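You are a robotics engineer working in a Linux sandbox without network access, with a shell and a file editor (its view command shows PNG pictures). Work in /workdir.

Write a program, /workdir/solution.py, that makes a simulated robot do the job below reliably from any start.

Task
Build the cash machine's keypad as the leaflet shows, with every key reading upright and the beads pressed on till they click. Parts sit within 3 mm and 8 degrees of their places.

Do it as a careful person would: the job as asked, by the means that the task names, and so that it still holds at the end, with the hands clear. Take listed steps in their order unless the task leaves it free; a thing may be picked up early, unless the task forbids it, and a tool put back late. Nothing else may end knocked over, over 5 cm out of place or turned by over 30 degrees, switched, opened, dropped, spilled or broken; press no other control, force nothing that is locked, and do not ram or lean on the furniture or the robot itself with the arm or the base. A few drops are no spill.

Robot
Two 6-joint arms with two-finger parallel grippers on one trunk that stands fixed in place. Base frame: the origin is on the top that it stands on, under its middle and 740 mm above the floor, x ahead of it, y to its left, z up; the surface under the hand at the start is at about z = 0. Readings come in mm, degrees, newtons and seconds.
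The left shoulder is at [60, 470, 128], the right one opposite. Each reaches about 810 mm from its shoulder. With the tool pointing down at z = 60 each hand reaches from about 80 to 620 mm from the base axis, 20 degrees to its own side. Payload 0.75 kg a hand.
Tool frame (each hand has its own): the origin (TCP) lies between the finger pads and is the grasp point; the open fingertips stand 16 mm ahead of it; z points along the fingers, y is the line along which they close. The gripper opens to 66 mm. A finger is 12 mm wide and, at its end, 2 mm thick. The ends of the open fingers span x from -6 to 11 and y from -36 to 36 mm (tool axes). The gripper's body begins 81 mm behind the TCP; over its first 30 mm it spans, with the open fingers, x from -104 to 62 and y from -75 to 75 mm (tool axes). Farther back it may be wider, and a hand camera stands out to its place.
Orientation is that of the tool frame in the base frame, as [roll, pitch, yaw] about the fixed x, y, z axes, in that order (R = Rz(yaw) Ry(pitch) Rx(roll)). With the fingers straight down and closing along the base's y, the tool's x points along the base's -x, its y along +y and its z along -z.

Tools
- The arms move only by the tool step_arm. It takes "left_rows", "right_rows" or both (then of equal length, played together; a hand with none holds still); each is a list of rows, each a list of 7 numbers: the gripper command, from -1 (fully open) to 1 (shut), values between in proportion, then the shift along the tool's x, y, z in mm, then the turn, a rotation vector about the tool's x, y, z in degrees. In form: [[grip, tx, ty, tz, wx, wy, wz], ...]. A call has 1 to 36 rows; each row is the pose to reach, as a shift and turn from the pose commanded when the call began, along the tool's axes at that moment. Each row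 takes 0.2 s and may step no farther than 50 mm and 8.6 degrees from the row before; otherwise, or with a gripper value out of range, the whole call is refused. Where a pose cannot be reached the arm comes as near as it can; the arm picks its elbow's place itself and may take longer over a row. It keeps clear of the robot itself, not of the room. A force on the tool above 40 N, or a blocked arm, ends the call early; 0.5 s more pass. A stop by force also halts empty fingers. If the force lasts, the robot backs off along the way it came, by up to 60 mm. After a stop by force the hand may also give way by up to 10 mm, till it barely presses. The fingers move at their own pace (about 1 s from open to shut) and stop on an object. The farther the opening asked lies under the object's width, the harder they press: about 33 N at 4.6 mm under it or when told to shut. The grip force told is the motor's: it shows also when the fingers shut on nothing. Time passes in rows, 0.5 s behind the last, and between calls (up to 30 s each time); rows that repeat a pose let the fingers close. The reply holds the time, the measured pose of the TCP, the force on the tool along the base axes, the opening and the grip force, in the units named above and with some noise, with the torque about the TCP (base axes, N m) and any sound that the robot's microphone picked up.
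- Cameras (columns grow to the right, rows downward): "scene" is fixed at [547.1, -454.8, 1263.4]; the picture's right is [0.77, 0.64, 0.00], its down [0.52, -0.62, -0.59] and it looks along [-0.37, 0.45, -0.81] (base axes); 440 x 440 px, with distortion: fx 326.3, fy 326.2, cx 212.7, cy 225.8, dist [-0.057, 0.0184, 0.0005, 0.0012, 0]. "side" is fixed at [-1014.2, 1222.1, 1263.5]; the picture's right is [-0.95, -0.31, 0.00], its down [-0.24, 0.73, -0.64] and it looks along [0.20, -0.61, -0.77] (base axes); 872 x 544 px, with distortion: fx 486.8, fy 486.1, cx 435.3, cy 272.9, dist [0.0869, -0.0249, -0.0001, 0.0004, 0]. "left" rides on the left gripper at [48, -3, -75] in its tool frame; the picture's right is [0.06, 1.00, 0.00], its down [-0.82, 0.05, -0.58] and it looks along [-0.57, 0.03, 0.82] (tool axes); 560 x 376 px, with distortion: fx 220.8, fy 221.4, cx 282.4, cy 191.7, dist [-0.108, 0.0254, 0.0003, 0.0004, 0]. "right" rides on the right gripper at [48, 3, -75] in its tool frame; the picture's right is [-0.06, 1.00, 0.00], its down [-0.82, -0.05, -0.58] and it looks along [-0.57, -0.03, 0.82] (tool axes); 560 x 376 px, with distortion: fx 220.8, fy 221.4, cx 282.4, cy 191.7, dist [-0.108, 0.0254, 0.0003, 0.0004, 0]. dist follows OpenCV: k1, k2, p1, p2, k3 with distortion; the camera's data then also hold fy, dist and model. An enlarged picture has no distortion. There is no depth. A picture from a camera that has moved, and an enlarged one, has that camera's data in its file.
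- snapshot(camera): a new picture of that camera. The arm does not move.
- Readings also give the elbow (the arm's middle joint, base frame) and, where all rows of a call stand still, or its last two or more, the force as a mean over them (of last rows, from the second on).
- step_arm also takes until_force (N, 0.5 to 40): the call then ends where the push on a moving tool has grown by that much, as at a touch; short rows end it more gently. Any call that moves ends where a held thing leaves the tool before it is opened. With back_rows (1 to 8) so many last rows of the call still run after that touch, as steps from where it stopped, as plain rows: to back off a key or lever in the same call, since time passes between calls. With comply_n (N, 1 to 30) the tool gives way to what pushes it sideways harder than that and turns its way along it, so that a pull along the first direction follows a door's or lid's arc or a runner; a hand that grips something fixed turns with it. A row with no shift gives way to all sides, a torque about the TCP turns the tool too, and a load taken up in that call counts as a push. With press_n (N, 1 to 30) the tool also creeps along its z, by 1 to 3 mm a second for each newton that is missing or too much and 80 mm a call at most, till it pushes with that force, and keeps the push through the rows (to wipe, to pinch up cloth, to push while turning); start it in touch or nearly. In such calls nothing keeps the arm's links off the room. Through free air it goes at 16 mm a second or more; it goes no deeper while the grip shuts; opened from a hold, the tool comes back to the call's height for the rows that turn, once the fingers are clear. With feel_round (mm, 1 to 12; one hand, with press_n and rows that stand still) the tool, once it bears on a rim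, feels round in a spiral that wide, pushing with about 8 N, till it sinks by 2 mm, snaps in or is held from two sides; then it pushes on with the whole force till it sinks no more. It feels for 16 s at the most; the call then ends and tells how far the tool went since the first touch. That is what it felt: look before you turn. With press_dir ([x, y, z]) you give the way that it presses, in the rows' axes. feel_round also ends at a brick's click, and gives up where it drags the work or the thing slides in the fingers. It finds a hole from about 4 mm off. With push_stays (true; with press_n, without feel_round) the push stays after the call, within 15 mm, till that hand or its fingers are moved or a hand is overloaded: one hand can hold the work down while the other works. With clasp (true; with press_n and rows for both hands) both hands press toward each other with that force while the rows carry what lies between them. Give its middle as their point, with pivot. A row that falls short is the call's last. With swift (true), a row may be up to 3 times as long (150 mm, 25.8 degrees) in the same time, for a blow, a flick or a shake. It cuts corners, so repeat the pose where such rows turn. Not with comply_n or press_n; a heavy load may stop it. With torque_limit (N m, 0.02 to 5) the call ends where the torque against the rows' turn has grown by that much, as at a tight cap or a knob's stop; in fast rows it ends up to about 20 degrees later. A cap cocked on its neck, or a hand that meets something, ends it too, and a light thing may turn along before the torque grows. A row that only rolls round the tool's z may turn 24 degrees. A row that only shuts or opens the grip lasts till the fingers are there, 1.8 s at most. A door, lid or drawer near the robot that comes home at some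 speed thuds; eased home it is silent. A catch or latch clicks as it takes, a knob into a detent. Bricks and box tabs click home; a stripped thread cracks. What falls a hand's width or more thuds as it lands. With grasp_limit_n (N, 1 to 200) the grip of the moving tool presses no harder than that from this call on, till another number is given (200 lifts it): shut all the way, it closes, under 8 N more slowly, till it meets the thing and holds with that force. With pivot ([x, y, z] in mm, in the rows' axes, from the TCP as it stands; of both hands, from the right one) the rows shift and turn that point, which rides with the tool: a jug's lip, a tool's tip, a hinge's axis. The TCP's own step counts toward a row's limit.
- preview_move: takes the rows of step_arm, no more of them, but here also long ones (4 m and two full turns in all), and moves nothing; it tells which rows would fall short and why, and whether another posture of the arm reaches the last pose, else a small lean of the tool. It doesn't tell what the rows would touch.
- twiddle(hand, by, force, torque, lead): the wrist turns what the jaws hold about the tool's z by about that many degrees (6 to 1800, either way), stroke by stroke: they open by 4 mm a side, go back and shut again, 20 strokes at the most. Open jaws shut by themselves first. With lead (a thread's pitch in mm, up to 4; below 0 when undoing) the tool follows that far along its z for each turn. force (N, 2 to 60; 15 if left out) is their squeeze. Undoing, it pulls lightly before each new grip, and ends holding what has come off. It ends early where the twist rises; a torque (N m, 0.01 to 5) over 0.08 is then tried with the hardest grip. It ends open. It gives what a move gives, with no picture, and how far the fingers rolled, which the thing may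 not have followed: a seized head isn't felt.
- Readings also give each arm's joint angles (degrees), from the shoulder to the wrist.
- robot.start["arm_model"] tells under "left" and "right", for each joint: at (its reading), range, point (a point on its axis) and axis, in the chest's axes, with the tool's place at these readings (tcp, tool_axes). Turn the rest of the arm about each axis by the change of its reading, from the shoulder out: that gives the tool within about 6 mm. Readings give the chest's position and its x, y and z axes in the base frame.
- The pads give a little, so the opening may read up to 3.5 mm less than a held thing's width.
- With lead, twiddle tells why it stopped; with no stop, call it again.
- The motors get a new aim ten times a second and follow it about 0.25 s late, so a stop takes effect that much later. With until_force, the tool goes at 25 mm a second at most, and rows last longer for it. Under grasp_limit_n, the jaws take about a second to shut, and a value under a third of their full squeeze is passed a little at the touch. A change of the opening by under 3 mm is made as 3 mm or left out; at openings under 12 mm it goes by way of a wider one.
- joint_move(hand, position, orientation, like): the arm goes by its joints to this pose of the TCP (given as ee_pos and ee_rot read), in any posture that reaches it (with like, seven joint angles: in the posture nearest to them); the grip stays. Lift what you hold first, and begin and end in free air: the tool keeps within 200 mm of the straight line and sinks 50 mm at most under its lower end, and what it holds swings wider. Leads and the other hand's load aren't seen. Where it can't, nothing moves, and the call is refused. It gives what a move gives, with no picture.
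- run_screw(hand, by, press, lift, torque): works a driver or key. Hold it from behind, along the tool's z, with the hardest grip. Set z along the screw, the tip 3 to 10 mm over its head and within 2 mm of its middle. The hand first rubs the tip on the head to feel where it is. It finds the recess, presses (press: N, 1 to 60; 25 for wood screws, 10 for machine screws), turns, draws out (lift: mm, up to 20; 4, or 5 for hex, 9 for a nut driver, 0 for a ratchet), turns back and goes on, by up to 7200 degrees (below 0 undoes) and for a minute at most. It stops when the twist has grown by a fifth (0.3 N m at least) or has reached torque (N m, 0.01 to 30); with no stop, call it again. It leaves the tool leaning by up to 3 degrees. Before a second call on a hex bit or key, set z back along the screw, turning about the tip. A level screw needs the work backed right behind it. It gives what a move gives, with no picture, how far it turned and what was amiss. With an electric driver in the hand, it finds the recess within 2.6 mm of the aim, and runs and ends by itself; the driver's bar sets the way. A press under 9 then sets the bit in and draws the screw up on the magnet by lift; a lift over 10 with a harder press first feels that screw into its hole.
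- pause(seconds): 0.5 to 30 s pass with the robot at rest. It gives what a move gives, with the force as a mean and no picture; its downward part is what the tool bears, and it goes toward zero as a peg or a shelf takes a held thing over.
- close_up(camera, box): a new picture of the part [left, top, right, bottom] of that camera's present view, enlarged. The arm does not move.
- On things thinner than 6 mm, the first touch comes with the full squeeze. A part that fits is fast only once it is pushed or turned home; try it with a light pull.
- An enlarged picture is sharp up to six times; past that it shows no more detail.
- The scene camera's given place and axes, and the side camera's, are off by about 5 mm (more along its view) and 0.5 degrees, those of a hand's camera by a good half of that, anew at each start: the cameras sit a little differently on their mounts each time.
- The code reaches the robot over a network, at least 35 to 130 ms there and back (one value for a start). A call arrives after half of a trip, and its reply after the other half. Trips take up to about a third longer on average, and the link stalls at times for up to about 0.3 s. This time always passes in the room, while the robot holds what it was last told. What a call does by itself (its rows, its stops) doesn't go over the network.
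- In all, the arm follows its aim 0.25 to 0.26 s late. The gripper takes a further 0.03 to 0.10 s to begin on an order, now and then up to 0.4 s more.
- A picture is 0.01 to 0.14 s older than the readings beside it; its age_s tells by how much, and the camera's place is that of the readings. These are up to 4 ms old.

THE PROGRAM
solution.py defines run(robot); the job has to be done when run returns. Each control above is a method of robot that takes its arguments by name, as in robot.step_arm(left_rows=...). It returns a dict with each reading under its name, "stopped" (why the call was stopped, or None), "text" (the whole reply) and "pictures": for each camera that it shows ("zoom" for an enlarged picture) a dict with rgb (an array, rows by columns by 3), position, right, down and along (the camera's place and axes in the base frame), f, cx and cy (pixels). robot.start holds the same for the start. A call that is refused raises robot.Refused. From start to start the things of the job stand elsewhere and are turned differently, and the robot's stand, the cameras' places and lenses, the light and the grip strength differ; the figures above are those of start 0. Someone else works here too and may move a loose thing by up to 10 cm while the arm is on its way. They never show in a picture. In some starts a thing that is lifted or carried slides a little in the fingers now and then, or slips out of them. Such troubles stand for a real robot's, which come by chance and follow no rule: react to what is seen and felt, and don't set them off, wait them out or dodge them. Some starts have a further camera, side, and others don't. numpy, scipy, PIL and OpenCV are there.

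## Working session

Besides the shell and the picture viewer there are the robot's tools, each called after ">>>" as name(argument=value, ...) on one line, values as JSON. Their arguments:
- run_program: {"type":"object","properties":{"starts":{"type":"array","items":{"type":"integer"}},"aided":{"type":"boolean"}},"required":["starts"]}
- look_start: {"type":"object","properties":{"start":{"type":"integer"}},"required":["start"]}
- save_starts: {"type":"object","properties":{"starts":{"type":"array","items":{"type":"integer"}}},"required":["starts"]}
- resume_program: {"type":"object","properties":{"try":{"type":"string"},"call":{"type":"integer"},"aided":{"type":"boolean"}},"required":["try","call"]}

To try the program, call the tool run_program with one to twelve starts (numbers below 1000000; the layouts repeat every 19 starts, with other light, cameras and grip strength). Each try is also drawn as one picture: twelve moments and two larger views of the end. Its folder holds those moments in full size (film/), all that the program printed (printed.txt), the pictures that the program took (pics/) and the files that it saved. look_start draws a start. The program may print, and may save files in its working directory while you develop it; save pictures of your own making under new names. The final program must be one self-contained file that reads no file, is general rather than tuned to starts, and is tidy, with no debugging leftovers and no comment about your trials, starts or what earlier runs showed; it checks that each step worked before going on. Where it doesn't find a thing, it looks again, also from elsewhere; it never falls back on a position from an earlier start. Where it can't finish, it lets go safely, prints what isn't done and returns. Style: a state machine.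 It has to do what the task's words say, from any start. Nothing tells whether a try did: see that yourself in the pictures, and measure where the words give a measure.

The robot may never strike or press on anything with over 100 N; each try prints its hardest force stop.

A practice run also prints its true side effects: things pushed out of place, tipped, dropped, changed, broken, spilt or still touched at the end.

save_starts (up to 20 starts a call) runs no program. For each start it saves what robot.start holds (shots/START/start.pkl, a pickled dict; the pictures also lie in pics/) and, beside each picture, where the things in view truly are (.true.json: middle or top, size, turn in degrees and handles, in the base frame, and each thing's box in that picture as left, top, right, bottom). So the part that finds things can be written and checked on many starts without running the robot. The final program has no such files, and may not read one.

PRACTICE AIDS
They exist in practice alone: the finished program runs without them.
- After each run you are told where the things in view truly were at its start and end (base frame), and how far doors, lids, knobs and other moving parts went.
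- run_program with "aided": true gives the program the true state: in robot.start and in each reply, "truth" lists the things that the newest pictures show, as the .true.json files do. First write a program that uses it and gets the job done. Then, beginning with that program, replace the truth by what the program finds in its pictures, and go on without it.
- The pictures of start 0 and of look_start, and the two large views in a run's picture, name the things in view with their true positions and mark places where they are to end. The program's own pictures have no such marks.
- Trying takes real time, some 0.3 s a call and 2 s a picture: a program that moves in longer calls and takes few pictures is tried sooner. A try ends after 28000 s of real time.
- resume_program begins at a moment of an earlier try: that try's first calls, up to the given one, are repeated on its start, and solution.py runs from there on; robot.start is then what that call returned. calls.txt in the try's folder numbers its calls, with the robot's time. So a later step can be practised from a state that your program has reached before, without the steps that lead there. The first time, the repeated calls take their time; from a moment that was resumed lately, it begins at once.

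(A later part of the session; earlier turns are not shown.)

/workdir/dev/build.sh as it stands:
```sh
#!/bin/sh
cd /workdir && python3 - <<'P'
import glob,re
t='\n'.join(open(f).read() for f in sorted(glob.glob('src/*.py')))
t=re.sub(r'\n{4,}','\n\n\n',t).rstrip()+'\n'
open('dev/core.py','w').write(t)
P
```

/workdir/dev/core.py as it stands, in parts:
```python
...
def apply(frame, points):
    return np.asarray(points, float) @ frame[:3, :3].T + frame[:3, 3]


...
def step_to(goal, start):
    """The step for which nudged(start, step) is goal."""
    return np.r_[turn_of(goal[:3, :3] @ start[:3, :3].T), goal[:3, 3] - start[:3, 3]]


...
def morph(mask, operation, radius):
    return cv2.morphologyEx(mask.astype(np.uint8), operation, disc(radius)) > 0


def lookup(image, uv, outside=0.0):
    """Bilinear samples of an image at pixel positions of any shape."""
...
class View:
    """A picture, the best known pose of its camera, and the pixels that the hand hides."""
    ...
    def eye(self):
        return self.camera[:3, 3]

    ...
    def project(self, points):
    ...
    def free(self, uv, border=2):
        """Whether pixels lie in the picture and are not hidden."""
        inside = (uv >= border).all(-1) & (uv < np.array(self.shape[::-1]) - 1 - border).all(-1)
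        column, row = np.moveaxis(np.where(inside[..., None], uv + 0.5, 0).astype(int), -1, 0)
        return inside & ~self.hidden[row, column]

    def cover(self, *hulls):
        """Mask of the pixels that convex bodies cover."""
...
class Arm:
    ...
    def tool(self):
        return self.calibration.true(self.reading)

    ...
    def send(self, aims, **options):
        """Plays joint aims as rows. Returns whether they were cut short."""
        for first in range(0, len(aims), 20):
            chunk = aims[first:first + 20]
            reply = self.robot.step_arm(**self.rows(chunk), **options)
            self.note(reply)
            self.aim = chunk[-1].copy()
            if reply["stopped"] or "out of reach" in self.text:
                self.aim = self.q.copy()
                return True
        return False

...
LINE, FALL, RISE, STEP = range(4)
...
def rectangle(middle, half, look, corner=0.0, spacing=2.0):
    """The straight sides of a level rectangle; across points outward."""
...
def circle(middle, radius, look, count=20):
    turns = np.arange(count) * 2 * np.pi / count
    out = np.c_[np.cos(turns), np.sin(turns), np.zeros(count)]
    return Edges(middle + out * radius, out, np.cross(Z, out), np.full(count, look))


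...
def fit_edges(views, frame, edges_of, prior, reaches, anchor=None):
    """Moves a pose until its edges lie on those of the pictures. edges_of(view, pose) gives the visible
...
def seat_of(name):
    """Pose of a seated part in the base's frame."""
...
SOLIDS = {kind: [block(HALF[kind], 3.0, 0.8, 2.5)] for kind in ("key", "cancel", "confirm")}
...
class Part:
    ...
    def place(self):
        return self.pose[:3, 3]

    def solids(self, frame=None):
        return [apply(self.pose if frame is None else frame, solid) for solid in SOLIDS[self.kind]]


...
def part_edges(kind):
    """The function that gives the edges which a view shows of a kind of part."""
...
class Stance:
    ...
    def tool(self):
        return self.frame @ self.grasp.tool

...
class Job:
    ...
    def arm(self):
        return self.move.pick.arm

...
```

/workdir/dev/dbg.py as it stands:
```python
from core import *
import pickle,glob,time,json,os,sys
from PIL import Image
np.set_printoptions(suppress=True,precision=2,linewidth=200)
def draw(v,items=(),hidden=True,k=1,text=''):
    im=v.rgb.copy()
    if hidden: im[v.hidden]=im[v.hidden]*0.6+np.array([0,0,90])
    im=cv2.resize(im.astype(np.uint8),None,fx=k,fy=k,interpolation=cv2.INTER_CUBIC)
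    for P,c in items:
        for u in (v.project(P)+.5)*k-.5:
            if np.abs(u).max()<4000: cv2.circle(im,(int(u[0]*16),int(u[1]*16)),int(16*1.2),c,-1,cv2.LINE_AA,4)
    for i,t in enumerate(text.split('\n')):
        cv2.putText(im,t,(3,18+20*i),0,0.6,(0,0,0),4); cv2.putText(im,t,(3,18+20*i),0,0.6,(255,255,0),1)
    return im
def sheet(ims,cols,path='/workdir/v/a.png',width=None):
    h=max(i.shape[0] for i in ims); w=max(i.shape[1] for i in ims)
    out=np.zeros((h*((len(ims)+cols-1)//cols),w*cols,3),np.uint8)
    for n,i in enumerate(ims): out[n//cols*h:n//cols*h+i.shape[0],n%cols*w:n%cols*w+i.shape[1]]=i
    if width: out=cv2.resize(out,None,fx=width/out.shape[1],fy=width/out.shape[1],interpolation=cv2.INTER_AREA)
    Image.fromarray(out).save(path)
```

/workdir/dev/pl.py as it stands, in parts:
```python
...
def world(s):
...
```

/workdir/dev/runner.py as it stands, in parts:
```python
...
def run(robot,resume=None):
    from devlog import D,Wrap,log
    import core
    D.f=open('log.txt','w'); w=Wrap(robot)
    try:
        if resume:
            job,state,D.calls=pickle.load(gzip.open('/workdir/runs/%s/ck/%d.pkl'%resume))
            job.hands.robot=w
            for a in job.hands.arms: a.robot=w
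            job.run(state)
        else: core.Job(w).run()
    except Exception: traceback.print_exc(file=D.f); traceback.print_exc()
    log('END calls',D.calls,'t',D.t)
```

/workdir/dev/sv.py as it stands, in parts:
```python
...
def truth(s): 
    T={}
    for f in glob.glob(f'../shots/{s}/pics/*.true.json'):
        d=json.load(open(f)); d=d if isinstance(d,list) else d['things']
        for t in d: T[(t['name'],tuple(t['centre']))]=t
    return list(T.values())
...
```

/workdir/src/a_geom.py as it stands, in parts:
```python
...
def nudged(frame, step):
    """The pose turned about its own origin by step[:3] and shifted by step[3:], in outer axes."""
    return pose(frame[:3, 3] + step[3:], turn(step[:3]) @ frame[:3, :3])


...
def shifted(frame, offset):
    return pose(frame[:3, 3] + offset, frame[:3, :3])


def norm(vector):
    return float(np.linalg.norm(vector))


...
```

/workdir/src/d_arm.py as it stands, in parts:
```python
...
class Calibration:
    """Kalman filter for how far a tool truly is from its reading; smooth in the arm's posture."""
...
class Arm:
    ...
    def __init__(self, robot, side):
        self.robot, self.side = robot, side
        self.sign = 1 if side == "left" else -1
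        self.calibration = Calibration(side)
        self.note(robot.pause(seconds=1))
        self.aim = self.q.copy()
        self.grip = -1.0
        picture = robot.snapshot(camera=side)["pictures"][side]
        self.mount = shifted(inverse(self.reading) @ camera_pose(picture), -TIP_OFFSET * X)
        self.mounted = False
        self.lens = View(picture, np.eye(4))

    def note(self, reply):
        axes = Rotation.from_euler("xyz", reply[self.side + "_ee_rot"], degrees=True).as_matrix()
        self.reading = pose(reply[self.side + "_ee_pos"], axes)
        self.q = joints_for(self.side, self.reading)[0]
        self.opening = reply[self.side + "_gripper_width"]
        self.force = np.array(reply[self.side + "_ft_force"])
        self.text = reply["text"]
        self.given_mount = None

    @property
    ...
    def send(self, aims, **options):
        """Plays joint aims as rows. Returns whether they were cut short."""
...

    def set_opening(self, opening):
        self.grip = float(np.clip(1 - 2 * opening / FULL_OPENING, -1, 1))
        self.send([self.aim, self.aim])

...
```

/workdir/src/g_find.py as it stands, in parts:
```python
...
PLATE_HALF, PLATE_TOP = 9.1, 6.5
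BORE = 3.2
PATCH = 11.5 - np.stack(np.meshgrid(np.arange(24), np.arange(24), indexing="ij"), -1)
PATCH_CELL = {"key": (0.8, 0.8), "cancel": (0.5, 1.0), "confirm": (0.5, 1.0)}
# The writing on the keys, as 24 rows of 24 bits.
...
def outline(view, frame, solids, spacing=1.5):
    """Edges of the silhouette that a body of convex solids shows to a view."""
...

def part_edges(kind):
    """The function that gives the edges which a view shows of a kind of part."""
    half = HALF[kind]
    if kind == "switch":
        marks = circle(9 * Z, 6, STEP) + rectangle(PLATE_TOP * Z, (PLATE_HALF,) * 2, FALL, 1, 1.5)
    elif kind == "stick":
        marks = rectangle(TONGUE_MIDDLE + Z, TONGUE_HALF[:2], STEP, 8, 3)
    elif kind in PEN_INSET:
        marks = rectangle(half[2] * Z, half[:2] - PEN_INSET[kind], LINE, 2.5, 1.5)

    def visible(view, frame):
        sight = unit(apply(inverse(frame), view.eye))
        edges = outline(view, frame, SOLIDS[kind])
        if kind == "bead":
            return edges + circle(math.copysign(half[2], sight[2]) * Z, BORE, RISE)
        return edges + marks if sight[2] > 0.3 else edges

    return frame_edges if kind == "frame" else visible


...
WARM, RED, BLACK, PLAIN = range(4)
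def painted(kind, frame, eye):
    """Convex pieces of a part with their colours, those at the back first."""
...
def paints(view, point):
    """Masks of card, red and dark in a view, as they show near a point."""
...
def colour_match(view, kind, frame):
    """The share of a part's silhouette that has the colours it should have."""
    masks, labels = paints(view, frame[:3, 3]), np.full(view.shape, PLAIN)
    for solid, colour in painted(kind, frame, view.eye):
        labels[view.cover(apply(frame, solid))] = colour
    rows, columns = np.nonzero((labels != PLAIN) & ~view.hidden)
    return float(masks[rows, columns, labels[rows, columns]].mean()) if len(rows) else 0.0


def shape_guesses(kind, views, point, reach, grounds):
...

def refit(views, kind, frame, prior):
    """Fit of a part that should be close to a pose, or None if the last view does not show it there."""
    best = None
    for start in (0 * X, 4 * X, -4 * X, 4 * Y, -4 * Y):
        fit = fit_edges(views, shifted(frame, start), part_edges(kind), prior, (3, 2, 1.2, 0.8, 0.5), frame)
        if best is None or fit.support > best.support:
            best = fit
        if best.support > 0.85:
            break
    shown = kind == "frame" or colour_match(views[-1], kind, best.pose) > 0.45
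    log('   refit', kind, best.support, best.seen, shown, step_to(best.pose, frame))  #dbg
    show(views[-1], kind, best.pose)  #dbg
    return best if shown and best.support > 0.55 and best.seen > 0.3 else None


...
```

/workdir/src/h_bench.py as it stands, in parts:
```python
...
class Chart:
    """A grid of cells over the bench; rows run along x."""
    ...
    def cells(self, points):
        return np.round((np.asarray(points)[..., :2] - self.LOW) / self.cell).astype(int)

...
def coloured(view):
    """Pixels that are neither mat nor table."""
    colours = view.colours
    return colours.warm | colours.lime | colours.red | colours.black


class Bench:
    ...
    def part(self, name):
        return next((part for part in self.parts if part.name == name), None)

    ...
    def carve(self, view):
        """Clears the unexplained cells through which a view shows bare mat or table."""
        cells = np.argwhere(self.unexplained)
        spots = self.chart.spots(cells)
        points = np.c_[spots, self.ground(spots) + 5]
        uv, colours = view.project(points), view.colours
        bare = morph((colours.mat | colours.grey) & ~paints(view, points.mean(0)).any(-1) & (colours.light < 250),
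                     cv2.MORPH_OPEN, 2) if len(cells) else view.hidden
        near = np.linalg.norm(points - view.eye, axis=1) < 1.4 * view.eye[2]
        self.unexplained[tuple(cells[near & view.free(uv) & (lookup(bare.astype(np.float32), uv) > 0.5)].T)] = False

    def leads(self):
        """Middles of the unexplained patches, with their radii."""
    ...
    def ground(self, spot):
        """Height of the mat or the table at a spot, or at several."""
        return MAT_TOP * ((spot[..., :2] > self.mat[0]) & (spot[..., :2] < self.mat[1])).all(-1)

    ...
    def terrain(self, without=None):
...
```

View /workdir/v/a.png

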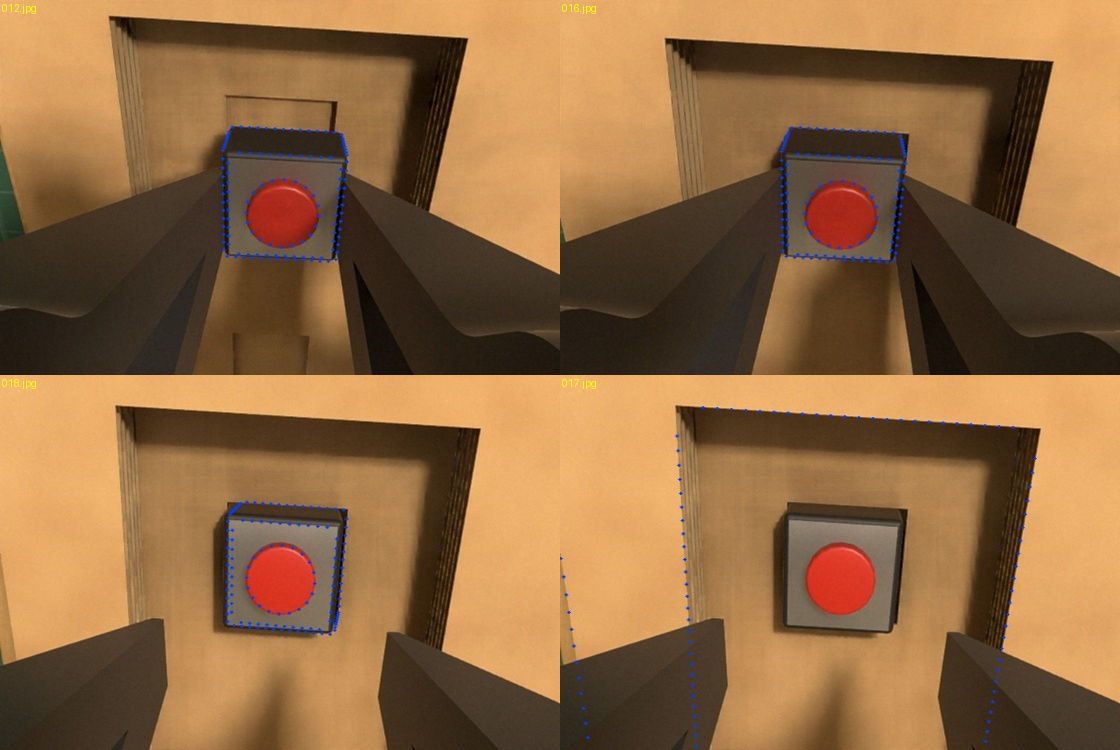

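```bash
cd /workdir; cat > dev/devlog.py <<'E'
import numpy as np,cv2,pickle,os,time,gzip
class D: on=False; f=None; calls=0; t=0; pic=0; n=0
def fmt(a):
    if isinstance(a,np.ndarray): return '['+' '.join('%.1f'%v for v in a.ravel())+']'
    return '%.2f'%a if isinstance(a,(float,np.floating)) else str(a)
def log(*a):
    if D.f: print(*map(fmt,a),file=D.f,flush=True)
def show(view,kind=None,frame=None):
    if not D.f: return
    D.n+=1; os.makedirs('dbg',exist_ok=True)
    jpg=cv2.imencode('.jpg',view.rgb.astype(np.uint8)[...,::-1],[cv2.IMWRITE_JPEG_QUALITY,96,cv2.IMWRITE_JPEG_SAMPLING_FACTOR,cv2.IMWRITE_JPEG_SAMPLING_FACTOR_444])[1]
    pickle.dump((jpg,view.focal,view.centre,view.lens,view.camera,cv2.imencode('.png',view.hidden.astype(np.uint8))[1],kind,frame),open('dbg/%03d.pkl'%D.n,'wb'))
    log('      pic',D.n,'call',D.calls)
def load(run,n):
    import core
    jpg,f,c,lens,cam,hid,kind,frame=pickle.load(open('/workdir/runs/%s/dbg/%03d.pkl'%(run,int(n)),'rb'))
    v=core.View(dict(rgb=cv2.imdecode(jpg,1)[...,::-1],f=f[0],fy=f[1],cx=c[0]+.5,cy=c[1]+.5,dist=lens),cam); v.hidden=cv2.imdecode(hid,0)>0
    return v,kind,frame
def overlay(view,kind,frame,e=None):
    import core
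    im=view.rgb.astype(np.uint8).copy()
    if kind:
        e=e or (core.base_edges if kind=='base' else core.part_edges(kind))(view,frame)
        for u in view.project(core.apply(frame,e.points)):
            if np.abs(u).max()<3000: cv2.circle(im,(int(u[0]*16),int(u[1]*16)),16,(0,60,255),-1,cv2.LINE_AA,4)
    return im
def sheet(ims,cols,width,out='/workdir/v/a.png',names=None):
    ims=[cv2.resize(np.ascontiguousarray(i),(width,width*i.shape[0]//i.shape[1]),interpolation=cv2.INTER_AREA) for i in ims]
    for i,n in zip(ims,names or []): cv2.putText(i,str(n),(3,12),0,0.4,(255,255,0),1,cv2.LINE_AA)
    h=max(i.shape[0] for i in ims); S=np.zeros((h*-(-len(ims)//cols),width*cols,3),np.uint8)
    for k,i in enumerate(ims): S[k//cols*h:k//cols*h+i.shape[0],k%cols*width:(k%cols+1)*width]=i
    cv2.imwrite(out,S[...,::-1])
class Wrap:
    def __init__(s,r): s.r=r; s.start=r.start; s.Refused=r.Refused
    def __getattr__(s,n):
        def f(**k):
            D.calls+=1; r=getattr(s.r,n)(**k); D.t=r.get('time',D.t)
            if r.get('stopped'): log('   STOPPED',r['stopped'])
            snd=[l for l in r['text'].split('\n') if 'sound' in l.lower() or 'heard' in l.lower()]
            if snd: log('   SOUND',snd)
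            if n=='step_arm':
                odd=[l for l in r['text'].split('\n') if not l.startswith(('left','right','time','chest','heard'))]
                if odd: log('   TEXT',odd)
            return r
        return f
    def __getstate__(s): return {'x':1}
    def __setstate__(s,d): pass
def checkpoint(job,state):
    if not D.f: return
    log('==',state.name,job.step,'call',D.calls,'t',round(D.t),'cpu',round(time.process_time()))
    os.makedirs('ck',exist_ok=True)
    with gzip.open('ck/%d.pkl'%D.calls,'wb',1) as f: pickle.dump((job,state,D.calls),f)
E
cat > dev/pp.py <<'E'
# python3 dev/pp.py cols width run:n,n,n run:n ...   -> v/a.png
import sys; sys.path.insert(0,'/workdir/dev')
from devlog import *
ims,names=[],[]
for a in sys.argv[3:]:
    r,ns=a.split(':')
    for n in ns.split(','): ims.append(overlay(*load(r,n))); names.append(r+' '+n)
sheet(ims,int(sys.argv[1]),int(sys.argv[2]),names=names)
E
cat > dev/t6.py <<'E'
import sys; sys.path.insert(0,'/workdir/dev')
from devlog import *; import json,glob
from core import *
from PIL import Image
def pic(run,call):
    n=sum(1 for l in open('runs/%s/calls.txt'%run) if int(l.split()[0])<=call and l.split()[3] in('snapshot','close_up'))
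    fs=sorted(f for f in glob.glob('runs/%s/pics/*.png'%run) if not os.path.basename(f).startswith('000'))
    return fs[n-1]
f=pic('016_start0',209); print(f); j=json.load(open(f[:-3]+'json')); j['rgb']=np.array(Image.open(f).convert('RGB'))
job,_,_=pickle.load(gzip.open('runs/016_start0/ck/209.pkl')); arm=job.arm
v=View(j,arm.tool@arm.mount); seat=job.bench.base@seat_of('switch')
ims=[]
for ph,pt,bt in ((9.1,6.5,9),(9.3,6.5,9),(9.5,6.5,9),(9.3,6.,9)):
  e=circle(bt*Z,6,STEP)+rectangle(pt*Z,(ph,ph),FALL,1,1.5)
  for pr in ((3,3,3,2,2,2),(.1,.1,3,2,2,.1)):
    fit=fit_edges([v],seat,lambda *_:e,pr,(2,1.2,.8,.5)); print(ph,pt,pr[0],fmt(step_to(fit.pose,seat)),fmt(fit.support))
  ims.append(overlay(v,'x',fit.pose,e)[100:290,180:400])
sheet(ims[:2],2,560)
E
python3 dev/t6.py
```

```text
runs/016_start0/pics/241_zoom.png
9.1 6.5 3 [-0.2 -0.7 -0.3 -0.3 -0.8 -0.8] 1.00
9.1 6.5 0.1 [-0.0 0.0 -0.3 -0.6 -0.8 -0.0] 1.00
9.3 6.5 3 [0.2 1.3 -0.3 0.2 -0.8 -2.9] 0.97
9.3 6.5 0.1 [0.0 -0.0 -0.2 -0.8 -0.7 0.0] 1.00
9.5 6.5 3 [-0.3 1.7 -0.3 0.8 -0.8 -5.2] 0.94
9.5 6.5 0.1 [0.0 0.0 -0.2 -0.8 -0.7 -0.0] 0.78
9.3 6.0 3 [-0.0 0.9 -0.3 0.3 -0.8 -2.6] 0.97
9.3 6.0 0.1 [0.0 -0.0 -0.2 -0.7 -0.7 -0.0] 1.00
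```

View /workdir/v/a.png

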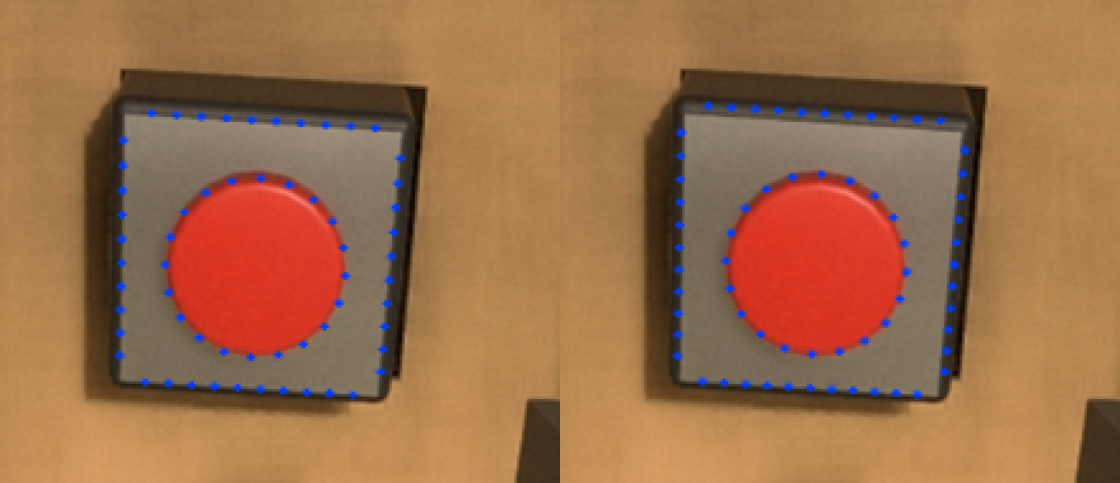

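```bash
cd /workdir; for s in 0 6 16; do grep -E '^== PICK|in hand' runs/016_start$s/log.txt | awk '/PICK/{printf "\n%s:", $3; n=0; next} n++<3{sub(/ *in hand/,""); printf "%s", $0}' | head -12; done
```

```text
switch: [0.0 0.1 -0.0 -0.2 -0.0 0.9] [-0.2 -4.4 -0.2 1.5 -0.1 0.2] [-0.3 -4.6 -0.2 1.6 -0.1 0.3]
stick: [0.2 -1.0 -0.1 -0.0 -0.0 0.9] [0.2 -0.3 -0.1 -0.1 -0.0 0.8]
stick: [0.0 -0.1 -0.2 1.0 -0.0 0.9] [-0.2 -0.2 -0.3 1.1 -0.1 0.8] [-0.0 -0.1 -0.3 1.0 -0.0 0.9]
frame: [0.0 -0.1 -0.1 0.2 -0.0 0.6] [-0.0 0.4 -0.1 0.0 -0.0 0.6] [0.0 0.5 -0.1 0.0 -0.0 0.6]
bead: [-0.3 -0.0 0.0 0.1 -0.2 -1.3] [-0.8 1.3 -0.1 -0.6 -0.2 -0.5] [-1.4 2.2 -0.2 -0.7 -0.3 -0.6]
bead: [0.2 0.1 0.1 -0.5 -0.0 -1.3] [0.2 -0.2 0.3 -0.5 0.0 -1.2] [0.2 -0.0 0.4 -0.5 0.0 -1.1]
bead: [0.5 0.3 0.2 0.8 0.1 1.4] [0.5 0.1 0.2 0.7 0.1 1.7] [0.6 0.2 0.2 0.7 0.1 1.7]
1: [-0.1 0.3 -0.3 -0.4 -0.1 -0.8] [0.0 0.5 -0.3 -0.5 -0.0 -0.8] [-0.0 0.5 -0.2 -0.5 -0.0 -0.8]
2: [0.3 0.3 -0.1 -0.3 -0.0 -1.2] [0.4 -0.3 -0.1 -0.2 0.0 -1.2] [0.4 0.3 -0.0 -0.3 0.0 -1.2]
3: [-0.2 -0.5 -0.1 0.5 -0.1 -0.5] [-0.3 -0.3 -0.0 0.5 -0.1 -0.4] [-0.8 4.6 -0.2 0.2 -0.2 -1.2]
4: [0.1 0.1 0.1 0.4 -0.0 0.5] [0.0 0.3 0.0 0.4 -0.0 0.5] [-0.1 0.2 0.0 0.4 -0.0 0.4]

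switch: [0.0 0.2 0.0 -1.4 0.0 1.6] [-0.1 0.0 0.2 -1.3 0.0 1.5]
switch: [0.3 0.1 -0.0 -0.2 -0.0 2.7]
```

```bash
cd /workdir; cat dev/sv.py; ls -d runs/011*; ls shots | tr '\n' ' '; cat dev/pl.py | head -50
```

```text
from dbg import *
class FA:
    def __init__(s,side,gm,w): s.side=side; s.calibration=Calibration(side); s.mount=shifted(gm,-2.5*X); s.opening=w
def load(s,verbose=False):
    D=pickle.load(open(f'../runs/011_start{s}/survey.pkl','rb')); S=[]; B=Bench()
    for side,(gm,L) in D.items():
        a=FA(side,gm,L[0][1])
        for rd,w,v in L: v.rgb=v.rgb.astype(np.float32); v._cache={}
        m=a.mount; ok=fit_mount(a,[v for _,_,v in L])
        if verbose: print(ok,step_to(a.mount,m))
        for rd,w,v in L: v.camera=rd@a.mount; S.append((a,rd,v,grid_pose(v)))
    B.anchor([x[2] for x in S],[x[3] for x in S]); ok=[]
    for a,rd,v,g in S:
        e=a.calibration.true(rd)@a.mount; sd=np.sqrt(np.diag(a.calibration.doubt(rd)))
        ok.append(B.register(a,rd,v,g))
        if verbose: print(ok[-1],step_to(v.camera,e),sd,None if g is None else np.sqrt(np.diag(g[1])))
    for (a,rd,v,g),k in zip(S,ok):
        if not k: v.camera=a.calibration.true(rd)@a.mount
    V=[x[2] for x in S]; B.map_plates([v for v,k in zip(V,ok) if k]); B.map_loose_things(V)
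    return B,V,ok
def truth(s): 
    T={}
    for f in glob.glob(f'../shots/{s}/pics/*.true.json'):
        d=json.load(open(f)); d=d if isinstance(d,list) else d['things']
        for t in d: T[(t['name'],tuple(t['centre']))]=t
    return list(T.values())
if __name__=='__main__':
  ims=[]
  for s in (0,1,2,3,5,6,8,10,13,14,16,18):
    t=time.time(); B,V,ok=load(s,s==18); L=B.leads(); T=truth(s); F=B.part('frame')
    off=F.place[:2]-[t for t in T if 'frame' in t['name']][0]['centre'][:2]
    miss=[(t['name'],round(min(norm(p-off-t['centre'][:2]) for p,r in L))) for t in T if 'frame' not in t['name']]
    print(s,sum(ok),B.base[:3,3],round(yaw_of(B.base),2),F.place,turn_of(F.pose),len(L),[m for m in miss if m[1]>7],round(time.time()-t,1))
    h=B.terrain()._spread[0]; im=np.stack([np.clip(h*3,0,255)]*3,-1).astype(np.uint8)
    for p,r in L: cv2.circle(im,tuple(int(x) for x in Chart(1.).cells(p)[::-1]),int(r),(255,0,0),2)
    ims.append(cv2.resize(im[660:40:-1,1300:100:-1],None,fx=.45,fy=.45,interpolation=cv2.INTER_AREA))
  sheet(ims,3)
runs/011_start0
runs/011_start1
runs/011_start10
runs/011_start13
runs/011_start14
runs/011_start16
runs/011_start18
runs/011_start2
runs/011_start3
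runs/011_start5
runs/011_start6
runs/011_start8
0 1 10 13 14 15 16 18 2 3 31 36 45 49 5 50 55 6 8 from dbg import *
import sv
from fc import tname
class PA(Arm):
    def __init__(s,side): s.side=side; s.sign=1 if side=='left' else -1; s.calibration=Calibration(side)
    def clears_foot(s,tools): return foot_room(s.side,np.array(tools)).min()>0
def world(s):
    p=f'/tmp/B{s}.pkl'
    if not os.path.exists(p): pickle.dump(sv.load(s)[0],open(p,'wb'))
    B=pickle.load(open(p,'rb')); T=sv.truth(s); F=B.part('frame')
    off=np.r_[F.place[:2]-[t for t in T if 'frame' in t['name']][0]['centre'][:2],0]
    F.pose=flat(*F.place[:2],23,yaw_of(F.pose))
    for t in T:
        n=tname(t)
        if n=='frame': continue
        k=kind_of(n); c=np.array(t['centre'])+off; R=turn(Z*(t['yaw']+90))
        if t['tilt']>60: R=R@turn(X*90)
        elif t['tilt']>3:
            d=np.array([c[0]-B.mat[0,0],B.mat[1,0]-c[0],c[1]-B.mat[0,1],B.mat[1,1]-c[1]]); out=[-X,X,-Y,Y][np.abs(d).argmin()]
            R=turn(np.cross(Z,out)*t['tilt'])@R
        if k=='stick' and t['tilt']>60: R=turn(Z*-56)@turn(X*90)
        if k=='bead' and t['tilt']>60: R=turn(Z*(t['yaw']+90))@turn(Y*90)
        P=pose(c,R)
        if k=='stick': P=P@pose((33.5,0,-1))
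        if k=='switch': P=P@pose((0,0,-1.5))
        B.parts.append(Part(k,P,n)); B.explain(B.parts[-1])
    B.unexplained&=False
    return B
if __name__=='__main__':
  arms=[PA('left'),PA('right')]
  for s in map(int,sys.argv[1:]):
    B=world(s); out=[]; t0=time.time()
    for name in ORDER:
        k=kind_of(name); c=[p for p in B.parts if not p.seated and (p.name==name or k=='bead'==p.kind)]
        if not c: continue
        p=c[0]; seat=B.base@seat_of(name); txt=name+':'
        for it in range(4):
            m=Planner(arms,B,p).move(seat)
            if m and it==0 and m.final and m.cost<30: txt=''; break
            if m is None: txt+='NONE'+str(p.place.round()); break
            txt+='%s%d/%d(%d)%s'%(m.pick.arm.side[0],angle(m.pick.tool[:3,2],-Z),angle(m.put.tool[:3,2],-Z),m.cost,'' if m.final else '>%d,%d '%tuple(m.put.frame[:2,3]))
            if m.final: break
            p.pose=m.put.frame if m.put.frame[2,2]<.5 else flat(*m.put.frame[:2,3],8+HALF[k][2],yaw_of(m.put.frame))
        p.pose=seat; p.seated=True; out+=[txt] if txt else []
    print(s,B.base[:2,3].round(),round(time.time()-t0),' | '.join(out),flush=True)
```

```bash
cd /workdir; cp -r src /tmp/src_016; python3 - <<'E'
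import re
def sub(f,a,b,n=1):
    t=open('src/'+f).read(); assert t.count(a)>=1,(f,a); open('src/'+f,'w').write(t.replace(a,b) if n==0 else t.replace(a,b,n))
# arm
sub('d_arm.py','''        self.calibration = Calibration(side)
        self.note(''','''        self.calibration = Calibration(side)
        self.clicked = False
        self.note(''')
sub('d_arm.py','''        self.text = reply["text"]
''','''        self.text = reply["text"]
        self.clicked |= bool(re.search(r"heard:.*(snap|click)", self.text))
''')
sub('d_arm.py','''    def set_opening(self, opening):''','''    def press(self, force, **options):
        """Pushes straight down with a force for some seconds, or feels round under it."""
        down = [float(value) for value in -self.tool[2, :3]]
        self.send([self.aim] * 15, press_n=force, press_dir=down, **options)
        log('   pressed', force, self.force, self.q - self.aim)  #dbg
        self.aim = self.q.copy()

    def set_opening(self, opening):''')
# finding
sub('g_find.py','''def part_edges(kind):
    """The function that gives the edges which a view shows of a kind of part."""''','''def part_edges(kind, sunk=0.0):
    """The function that gives the edges which a view shows of a kind of part, whose foot may be sunk in a hole."""''')
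sub('g_find.py','''        edges = outline(view, frame, SOLIDS[kind])
''','''        edges = outline(view, frame, SOLIDS[kind])
        edges = edges[edges.points[:, 2] > sunk - half[2] - 0.01]
''')
sub('g_find.py','''def refit(views, kind, frame, prior):
    """Fit of a part that should be close to a pose, or None if the last view does not show it there."""
    best = None
    for start in (0 * X, 4 * X, -4 * X, 4 * Y, -4 * Y):
        fit = fit_edges(views, shifted(frame, start), part_edges(kind), prior, (3, 2, 1.2, 0.8, 0.5), frame)
        if best is None or fit.support > best.support:
            best = fit
        if best.support > 0.85:
            break
    shown = kind == "frame" or colour_match(views[-1], kind, best.pose) > 0.45
    log('   refit', kind, best.support, best.seen, shown, step_to(best.pose, frame))  #dbg
    show(views[-1], kind, best.pose)  #dbg
    return best if shown and best.support > 0.55 and best.seen > 0.3 else None
''','''def refit(views, kind, frame, prior, starts=SIDE_STEPS, sunk=0.0):
    """Fit of a part that should be close to a pose, tried from several starts, or None if the views do not show it."""
    best = None
    for start in (np.zeros(6), *starts):
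        fit = fit_edges(views, nudged(frame, start), part_edges(kind, sunk), prior, (3, 2, 1.2, 0.8, 0.5), frame)
        if best is None or fit.support > best.support + 0.03:
            best = fit
        if best.support > 0.85:
            break
    log('   refit', kind, best.support, best.seen, colour_match(views[-1], kind, best.pose), step_to(best.pose, frame))  #dbg
    show(views[-1], kind, best.pose)  #dbg
    return best if best.support > 0.55 and best.seen > 0.3 else None
''')
sub('g_find.py','''BORE = 3.2
''','''BORE = 3.2
SIDE_STEPS = [np.r_[0, 0, 0, 4 * way] for way in (X, -X, Y, -Y)]
''')
sub('g_find.py','''    masks, labels = paints(view, frame[:3, 3]), np.full(view.shape, PLAIN)
    for solid, colour in painted(kind, frame, view.eye):
        labels[view.cover(apply(frame, solid))] = colour
    rows, columns = np.nonzero((labels != PLAIN) & ~view.hidden)
    return float(masks[rows, columns, labels[rows, columns]].mean()) if len(rows) else 0.0
''','''    masks, labels = paints(view, frame[:3, 3]), np.full(view.shape, PLAIN)
    for solid, colour in painted(kind, frame, view.eye):
        labels[view.cover(apply(frame, solid))] = colour
    shares = [masks[shown, colour].mean() for colour in (WARM, RED, BLACK)
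              if (shown := (labels == colour) & ~view.hidden).sum() > 20]
    return float(max(shares, default=0.0))
''')
# bench
sub('h_bench.py','''    """Pixels that are neither mat nor table."""
    colours = view.colours
    return colours.warm | colours.lime | colours.red | colours.black
''','''    """Pixels that are neither mat nor table; the grey round the switch's red button counts with it."""
    colours = view.colours
    red = morph(colours.red & ~view.hidden, cv2.MORPH_OPEN, 1)
    return colours.warm | colours.lime | colours.black | morph(red, cv2.MORPH_DILATE, 5 * view.focal[0] / view.eye[2])
''')
sub('h_bench.py','''        cells = np.argwhere(self.unexplained)
        spots = self.chart.spots(cells)
        points = np.c_[spots, self.ground(spots) + 5]
        uv, colours = view.project(points), view.colours
        bare = morph((colours.mat | colours.grey) & ~paints(view, points.mean(0)).any(-1) & (colours.light < 250),
                     cv2.MORPH_OPEN, 2) if len(cells) else view.hidden
        near = np.linalg.norm(points - view.eye, axis=1) < 1.4 * view.eye[2]
        self.unexplained[tuple(cells[near & view.free(uv) & (lookup(bare.astype(np.float32), uv) > 0.5)].T)] = False
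''','''        cells = np.argwhere(self.unexplained)
        spots = self.chart.spots(cells)
        points = np.c_[spots, self.ground(spots) + 5]
        uv, colours = view.project(points), view.colours
        table = colours.grey & ~morph(coloured(view), cv2.MORPH_DILATE, 4) & (colours.light < 250)
        table &= colours.light > 0.7 * np.median(colours.light[table]) if table.any() else False
        bare = morph(colours.mat | table, cv2.MORPH_OPEN, 2)
        near = np.linalg.norm(points - view.eye, axis=1) < 1.4 * view.eye[2]
        self.unexplained[tuple(cells[near & view.free(uv) & (lookup(bare.astype(np.float32), uv) > 0.5)].T)] = False
''')
E
sh dev/build.sh; cd dev; cat dbg.py | head -20; cat > t7.py <<'E'
from dbg import *
import sv
for s in (0,1,2,3,5,6,8,10,13,14,16,18):
    B,V,ok=sv.load(s); L=B.leads(); T=sv.truth(s); F=B.part('frame'); pickle.dump(B,open(f'/tmp/B{s}.pkl','wb'))
    off=F.place[:2]-[t for t in T if 'frame' in t['name']][0]['centre'][:2]
    r=[(t['name'][:12],)+min((round(norm(p-off-t['centre'][:2])),round(r,1)) for p,r in L) for t in T if 'frame' not in t['name']]
    print(s,len(L),[m for m in r if m[1]>8 or m[2]<6 or 'switch' in m[0]])
E
python3 t7.py
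```

```text
from core import *
import pickle,glob,time,json,os,sys
from PIL import Image
np.set_printoptions(suppress=True,precision=2,linewidth=200)
def draw(v,items=(),hidden=True,k=1,text=''):
    im=v.rgb.copy()
    if hidden: im[v.hidden]=im[v.hidden]*0.6+np.array([0,0,90])
    im=cv2.resize(im.astype(np.uint8),None,fx=k,fy=k,interpolation=cv2.INTER_CUBIC)
    for P,c in items:
        for u in (v.project(P)+.5)*k-.5:
            if np.abs(u).max()<4000: cv2.circle(im,(int(u[0]*16),int(u[1]*16)),int(16*1.2),c,-1,cv2.LINE_AA,4)
    for i,t in enumerate(text.split('\n')):
        cv2.putText(im,t,(3,18+20*i),0,0.6,(0,0,0),4); cv2.putText(im,t,(3,18+20*i),0,0.6,(255,255,0),1)
    return im
def sheet(ims,cols,path='/workdir/v/a.png',width=None):
    h=max(i.shape[0] for i in ims); w=max(i.shape[1] for i in ims)
    out=np.zeros((h*((len(ims)+cols-1)//cols),w*cols,3),np.uint8)
    for n,i in enumerate(ims): out[n//cols*h:n//cols*h+i.shape[0],n%cols*w:n%cols*w+i.shape[1]]=i
    if width: out=cv2.resize(out,None,fx=width/out.shape[1],fy=width/out.shape[1],interpolation=cv2.INTER_AREA)
    Image.fromarray(out).save(path)
0 25 [('push switch', 3, 9.2), ('spring stick', 10, 10.5)]
1 36 [('push switch', 2, 9.8), ('spring stick', 10, 11.9)]
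2 26 [('push switch', 2, 10.2), ('spring stick', 10, 12.4)]
3 23 [('push switch', 2, 11.1), ('confirm key', 10, 20.6)]
5 28 [('push switch', 1, 10.1), ('spring stick', 12, 5.6)]
6 28 [('push switch', 2, 10.6)]
8 27 [('push switch', 1, 11.5), ('spring stick', 12, 12.2)]
10 27 [('push switch', 4, 8.9)]
13 28 [('push switch', 2, 10.0)]
14 25 [('push switch', 2, 10.7)]
16 26 [('push switch', 1, 10.0), ('spring stick', 10, 12.8)]
18 27 [('push switch', 2, 12.8), ('spring stick', 11, 10.5)]
```

```bash
cd /workdir; python3 - <<'E'
def sub(f,a,b,n=1):
    t=open('src/'+f).read(); assert t.count(a)>=1,(f,a); open('src/'+f,'w').write(t.replace(a,b) if n==0 else t.replace(a,b,n))
sub('h_bench.py','''        table = colours.grey & ~morph(coloured(view), cv2.MORPH_DILATE, 4) & (colours.light < 250)
        table &= colours.light > 0.7 * np.median(colours.light[table]) if table.any() else False
        bare = morph(colours.mat | table, cv2.MORPH_OPEN, 2)
''','''        table = colours.grey & ~morph(coloured(view), cv2.MORPH_DILATE, 4) & (colours.light < 250)
        bare = np.zeros(view.shape, bool)
        for mask, darkest in ((colours.mat, 0.4), (table, 0.7)):
            if mask.any():
                bare |= mask & (colours.light > darkest * np.median(colours.light[mask]))
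        bare = morph(bare, cv2.MORPH_OPEN, 2)
''')
E
sh dev/build.sh; cd dev; cat > t8.py <<'E'
from pl import *
B=world(2); p=B.part('4'); print(p.place,B.mat)
_,V,_=sv.load(2)
h=B.terrain()._spread[0]; c=Chart(1.).cells(p.place); im=np.stack([np.clip(h*2,0,255)]*3,-1).astype(np.uint8)[c[0]+120:c[0]-120:-1,c[1]+160:c[1]-160:-1]
V=sorted(V,key=lambda v:norm(v.eye-p.place)+1e3*(not v.free(v.project(p.place),40)))
sheet([cv2.resize(im,(560,376))]+[draw(v,[(p.solids()[0],(255,0,0))],False) for v in V[:3]],2,width=1000)
print(h[c[0]-50:c[0]+51:10,c[1]-50:c[1]+51:10].astype(int))
E
python3 t8.py
```

```text
[279.47 357.39  13.  ] [[ 168.69 -447.67]
 [ 448.09  331.16]]
[[ 8  8  8  0  0  0  0  0  0  0 27]
 [ 8  8  8  0  0  0  0  0 23 32 42]
 [ 8  8  8  0  0  0  0 33 42 50 60]
 [ 8  8  8  0  0  0  0 31 50 69 78]
 [ 8  8  8  0 26 26 21 32 51 70 89]
 [ 8  8  8  0 26 26 26 38 47 62 81]
 [ 8  8  8  0  0 26 26 21 34 54 73]
 [ 8  8  8  0  0  0  0  0 32 51 70]
 [ 8  8  8  0  0  0  0  0 25 43 62]
 [ 8  8  8  0  0  0  0  0  0 34 53]
 [ 8  8  8  0  0  0  0  0  0 25 43]]
```

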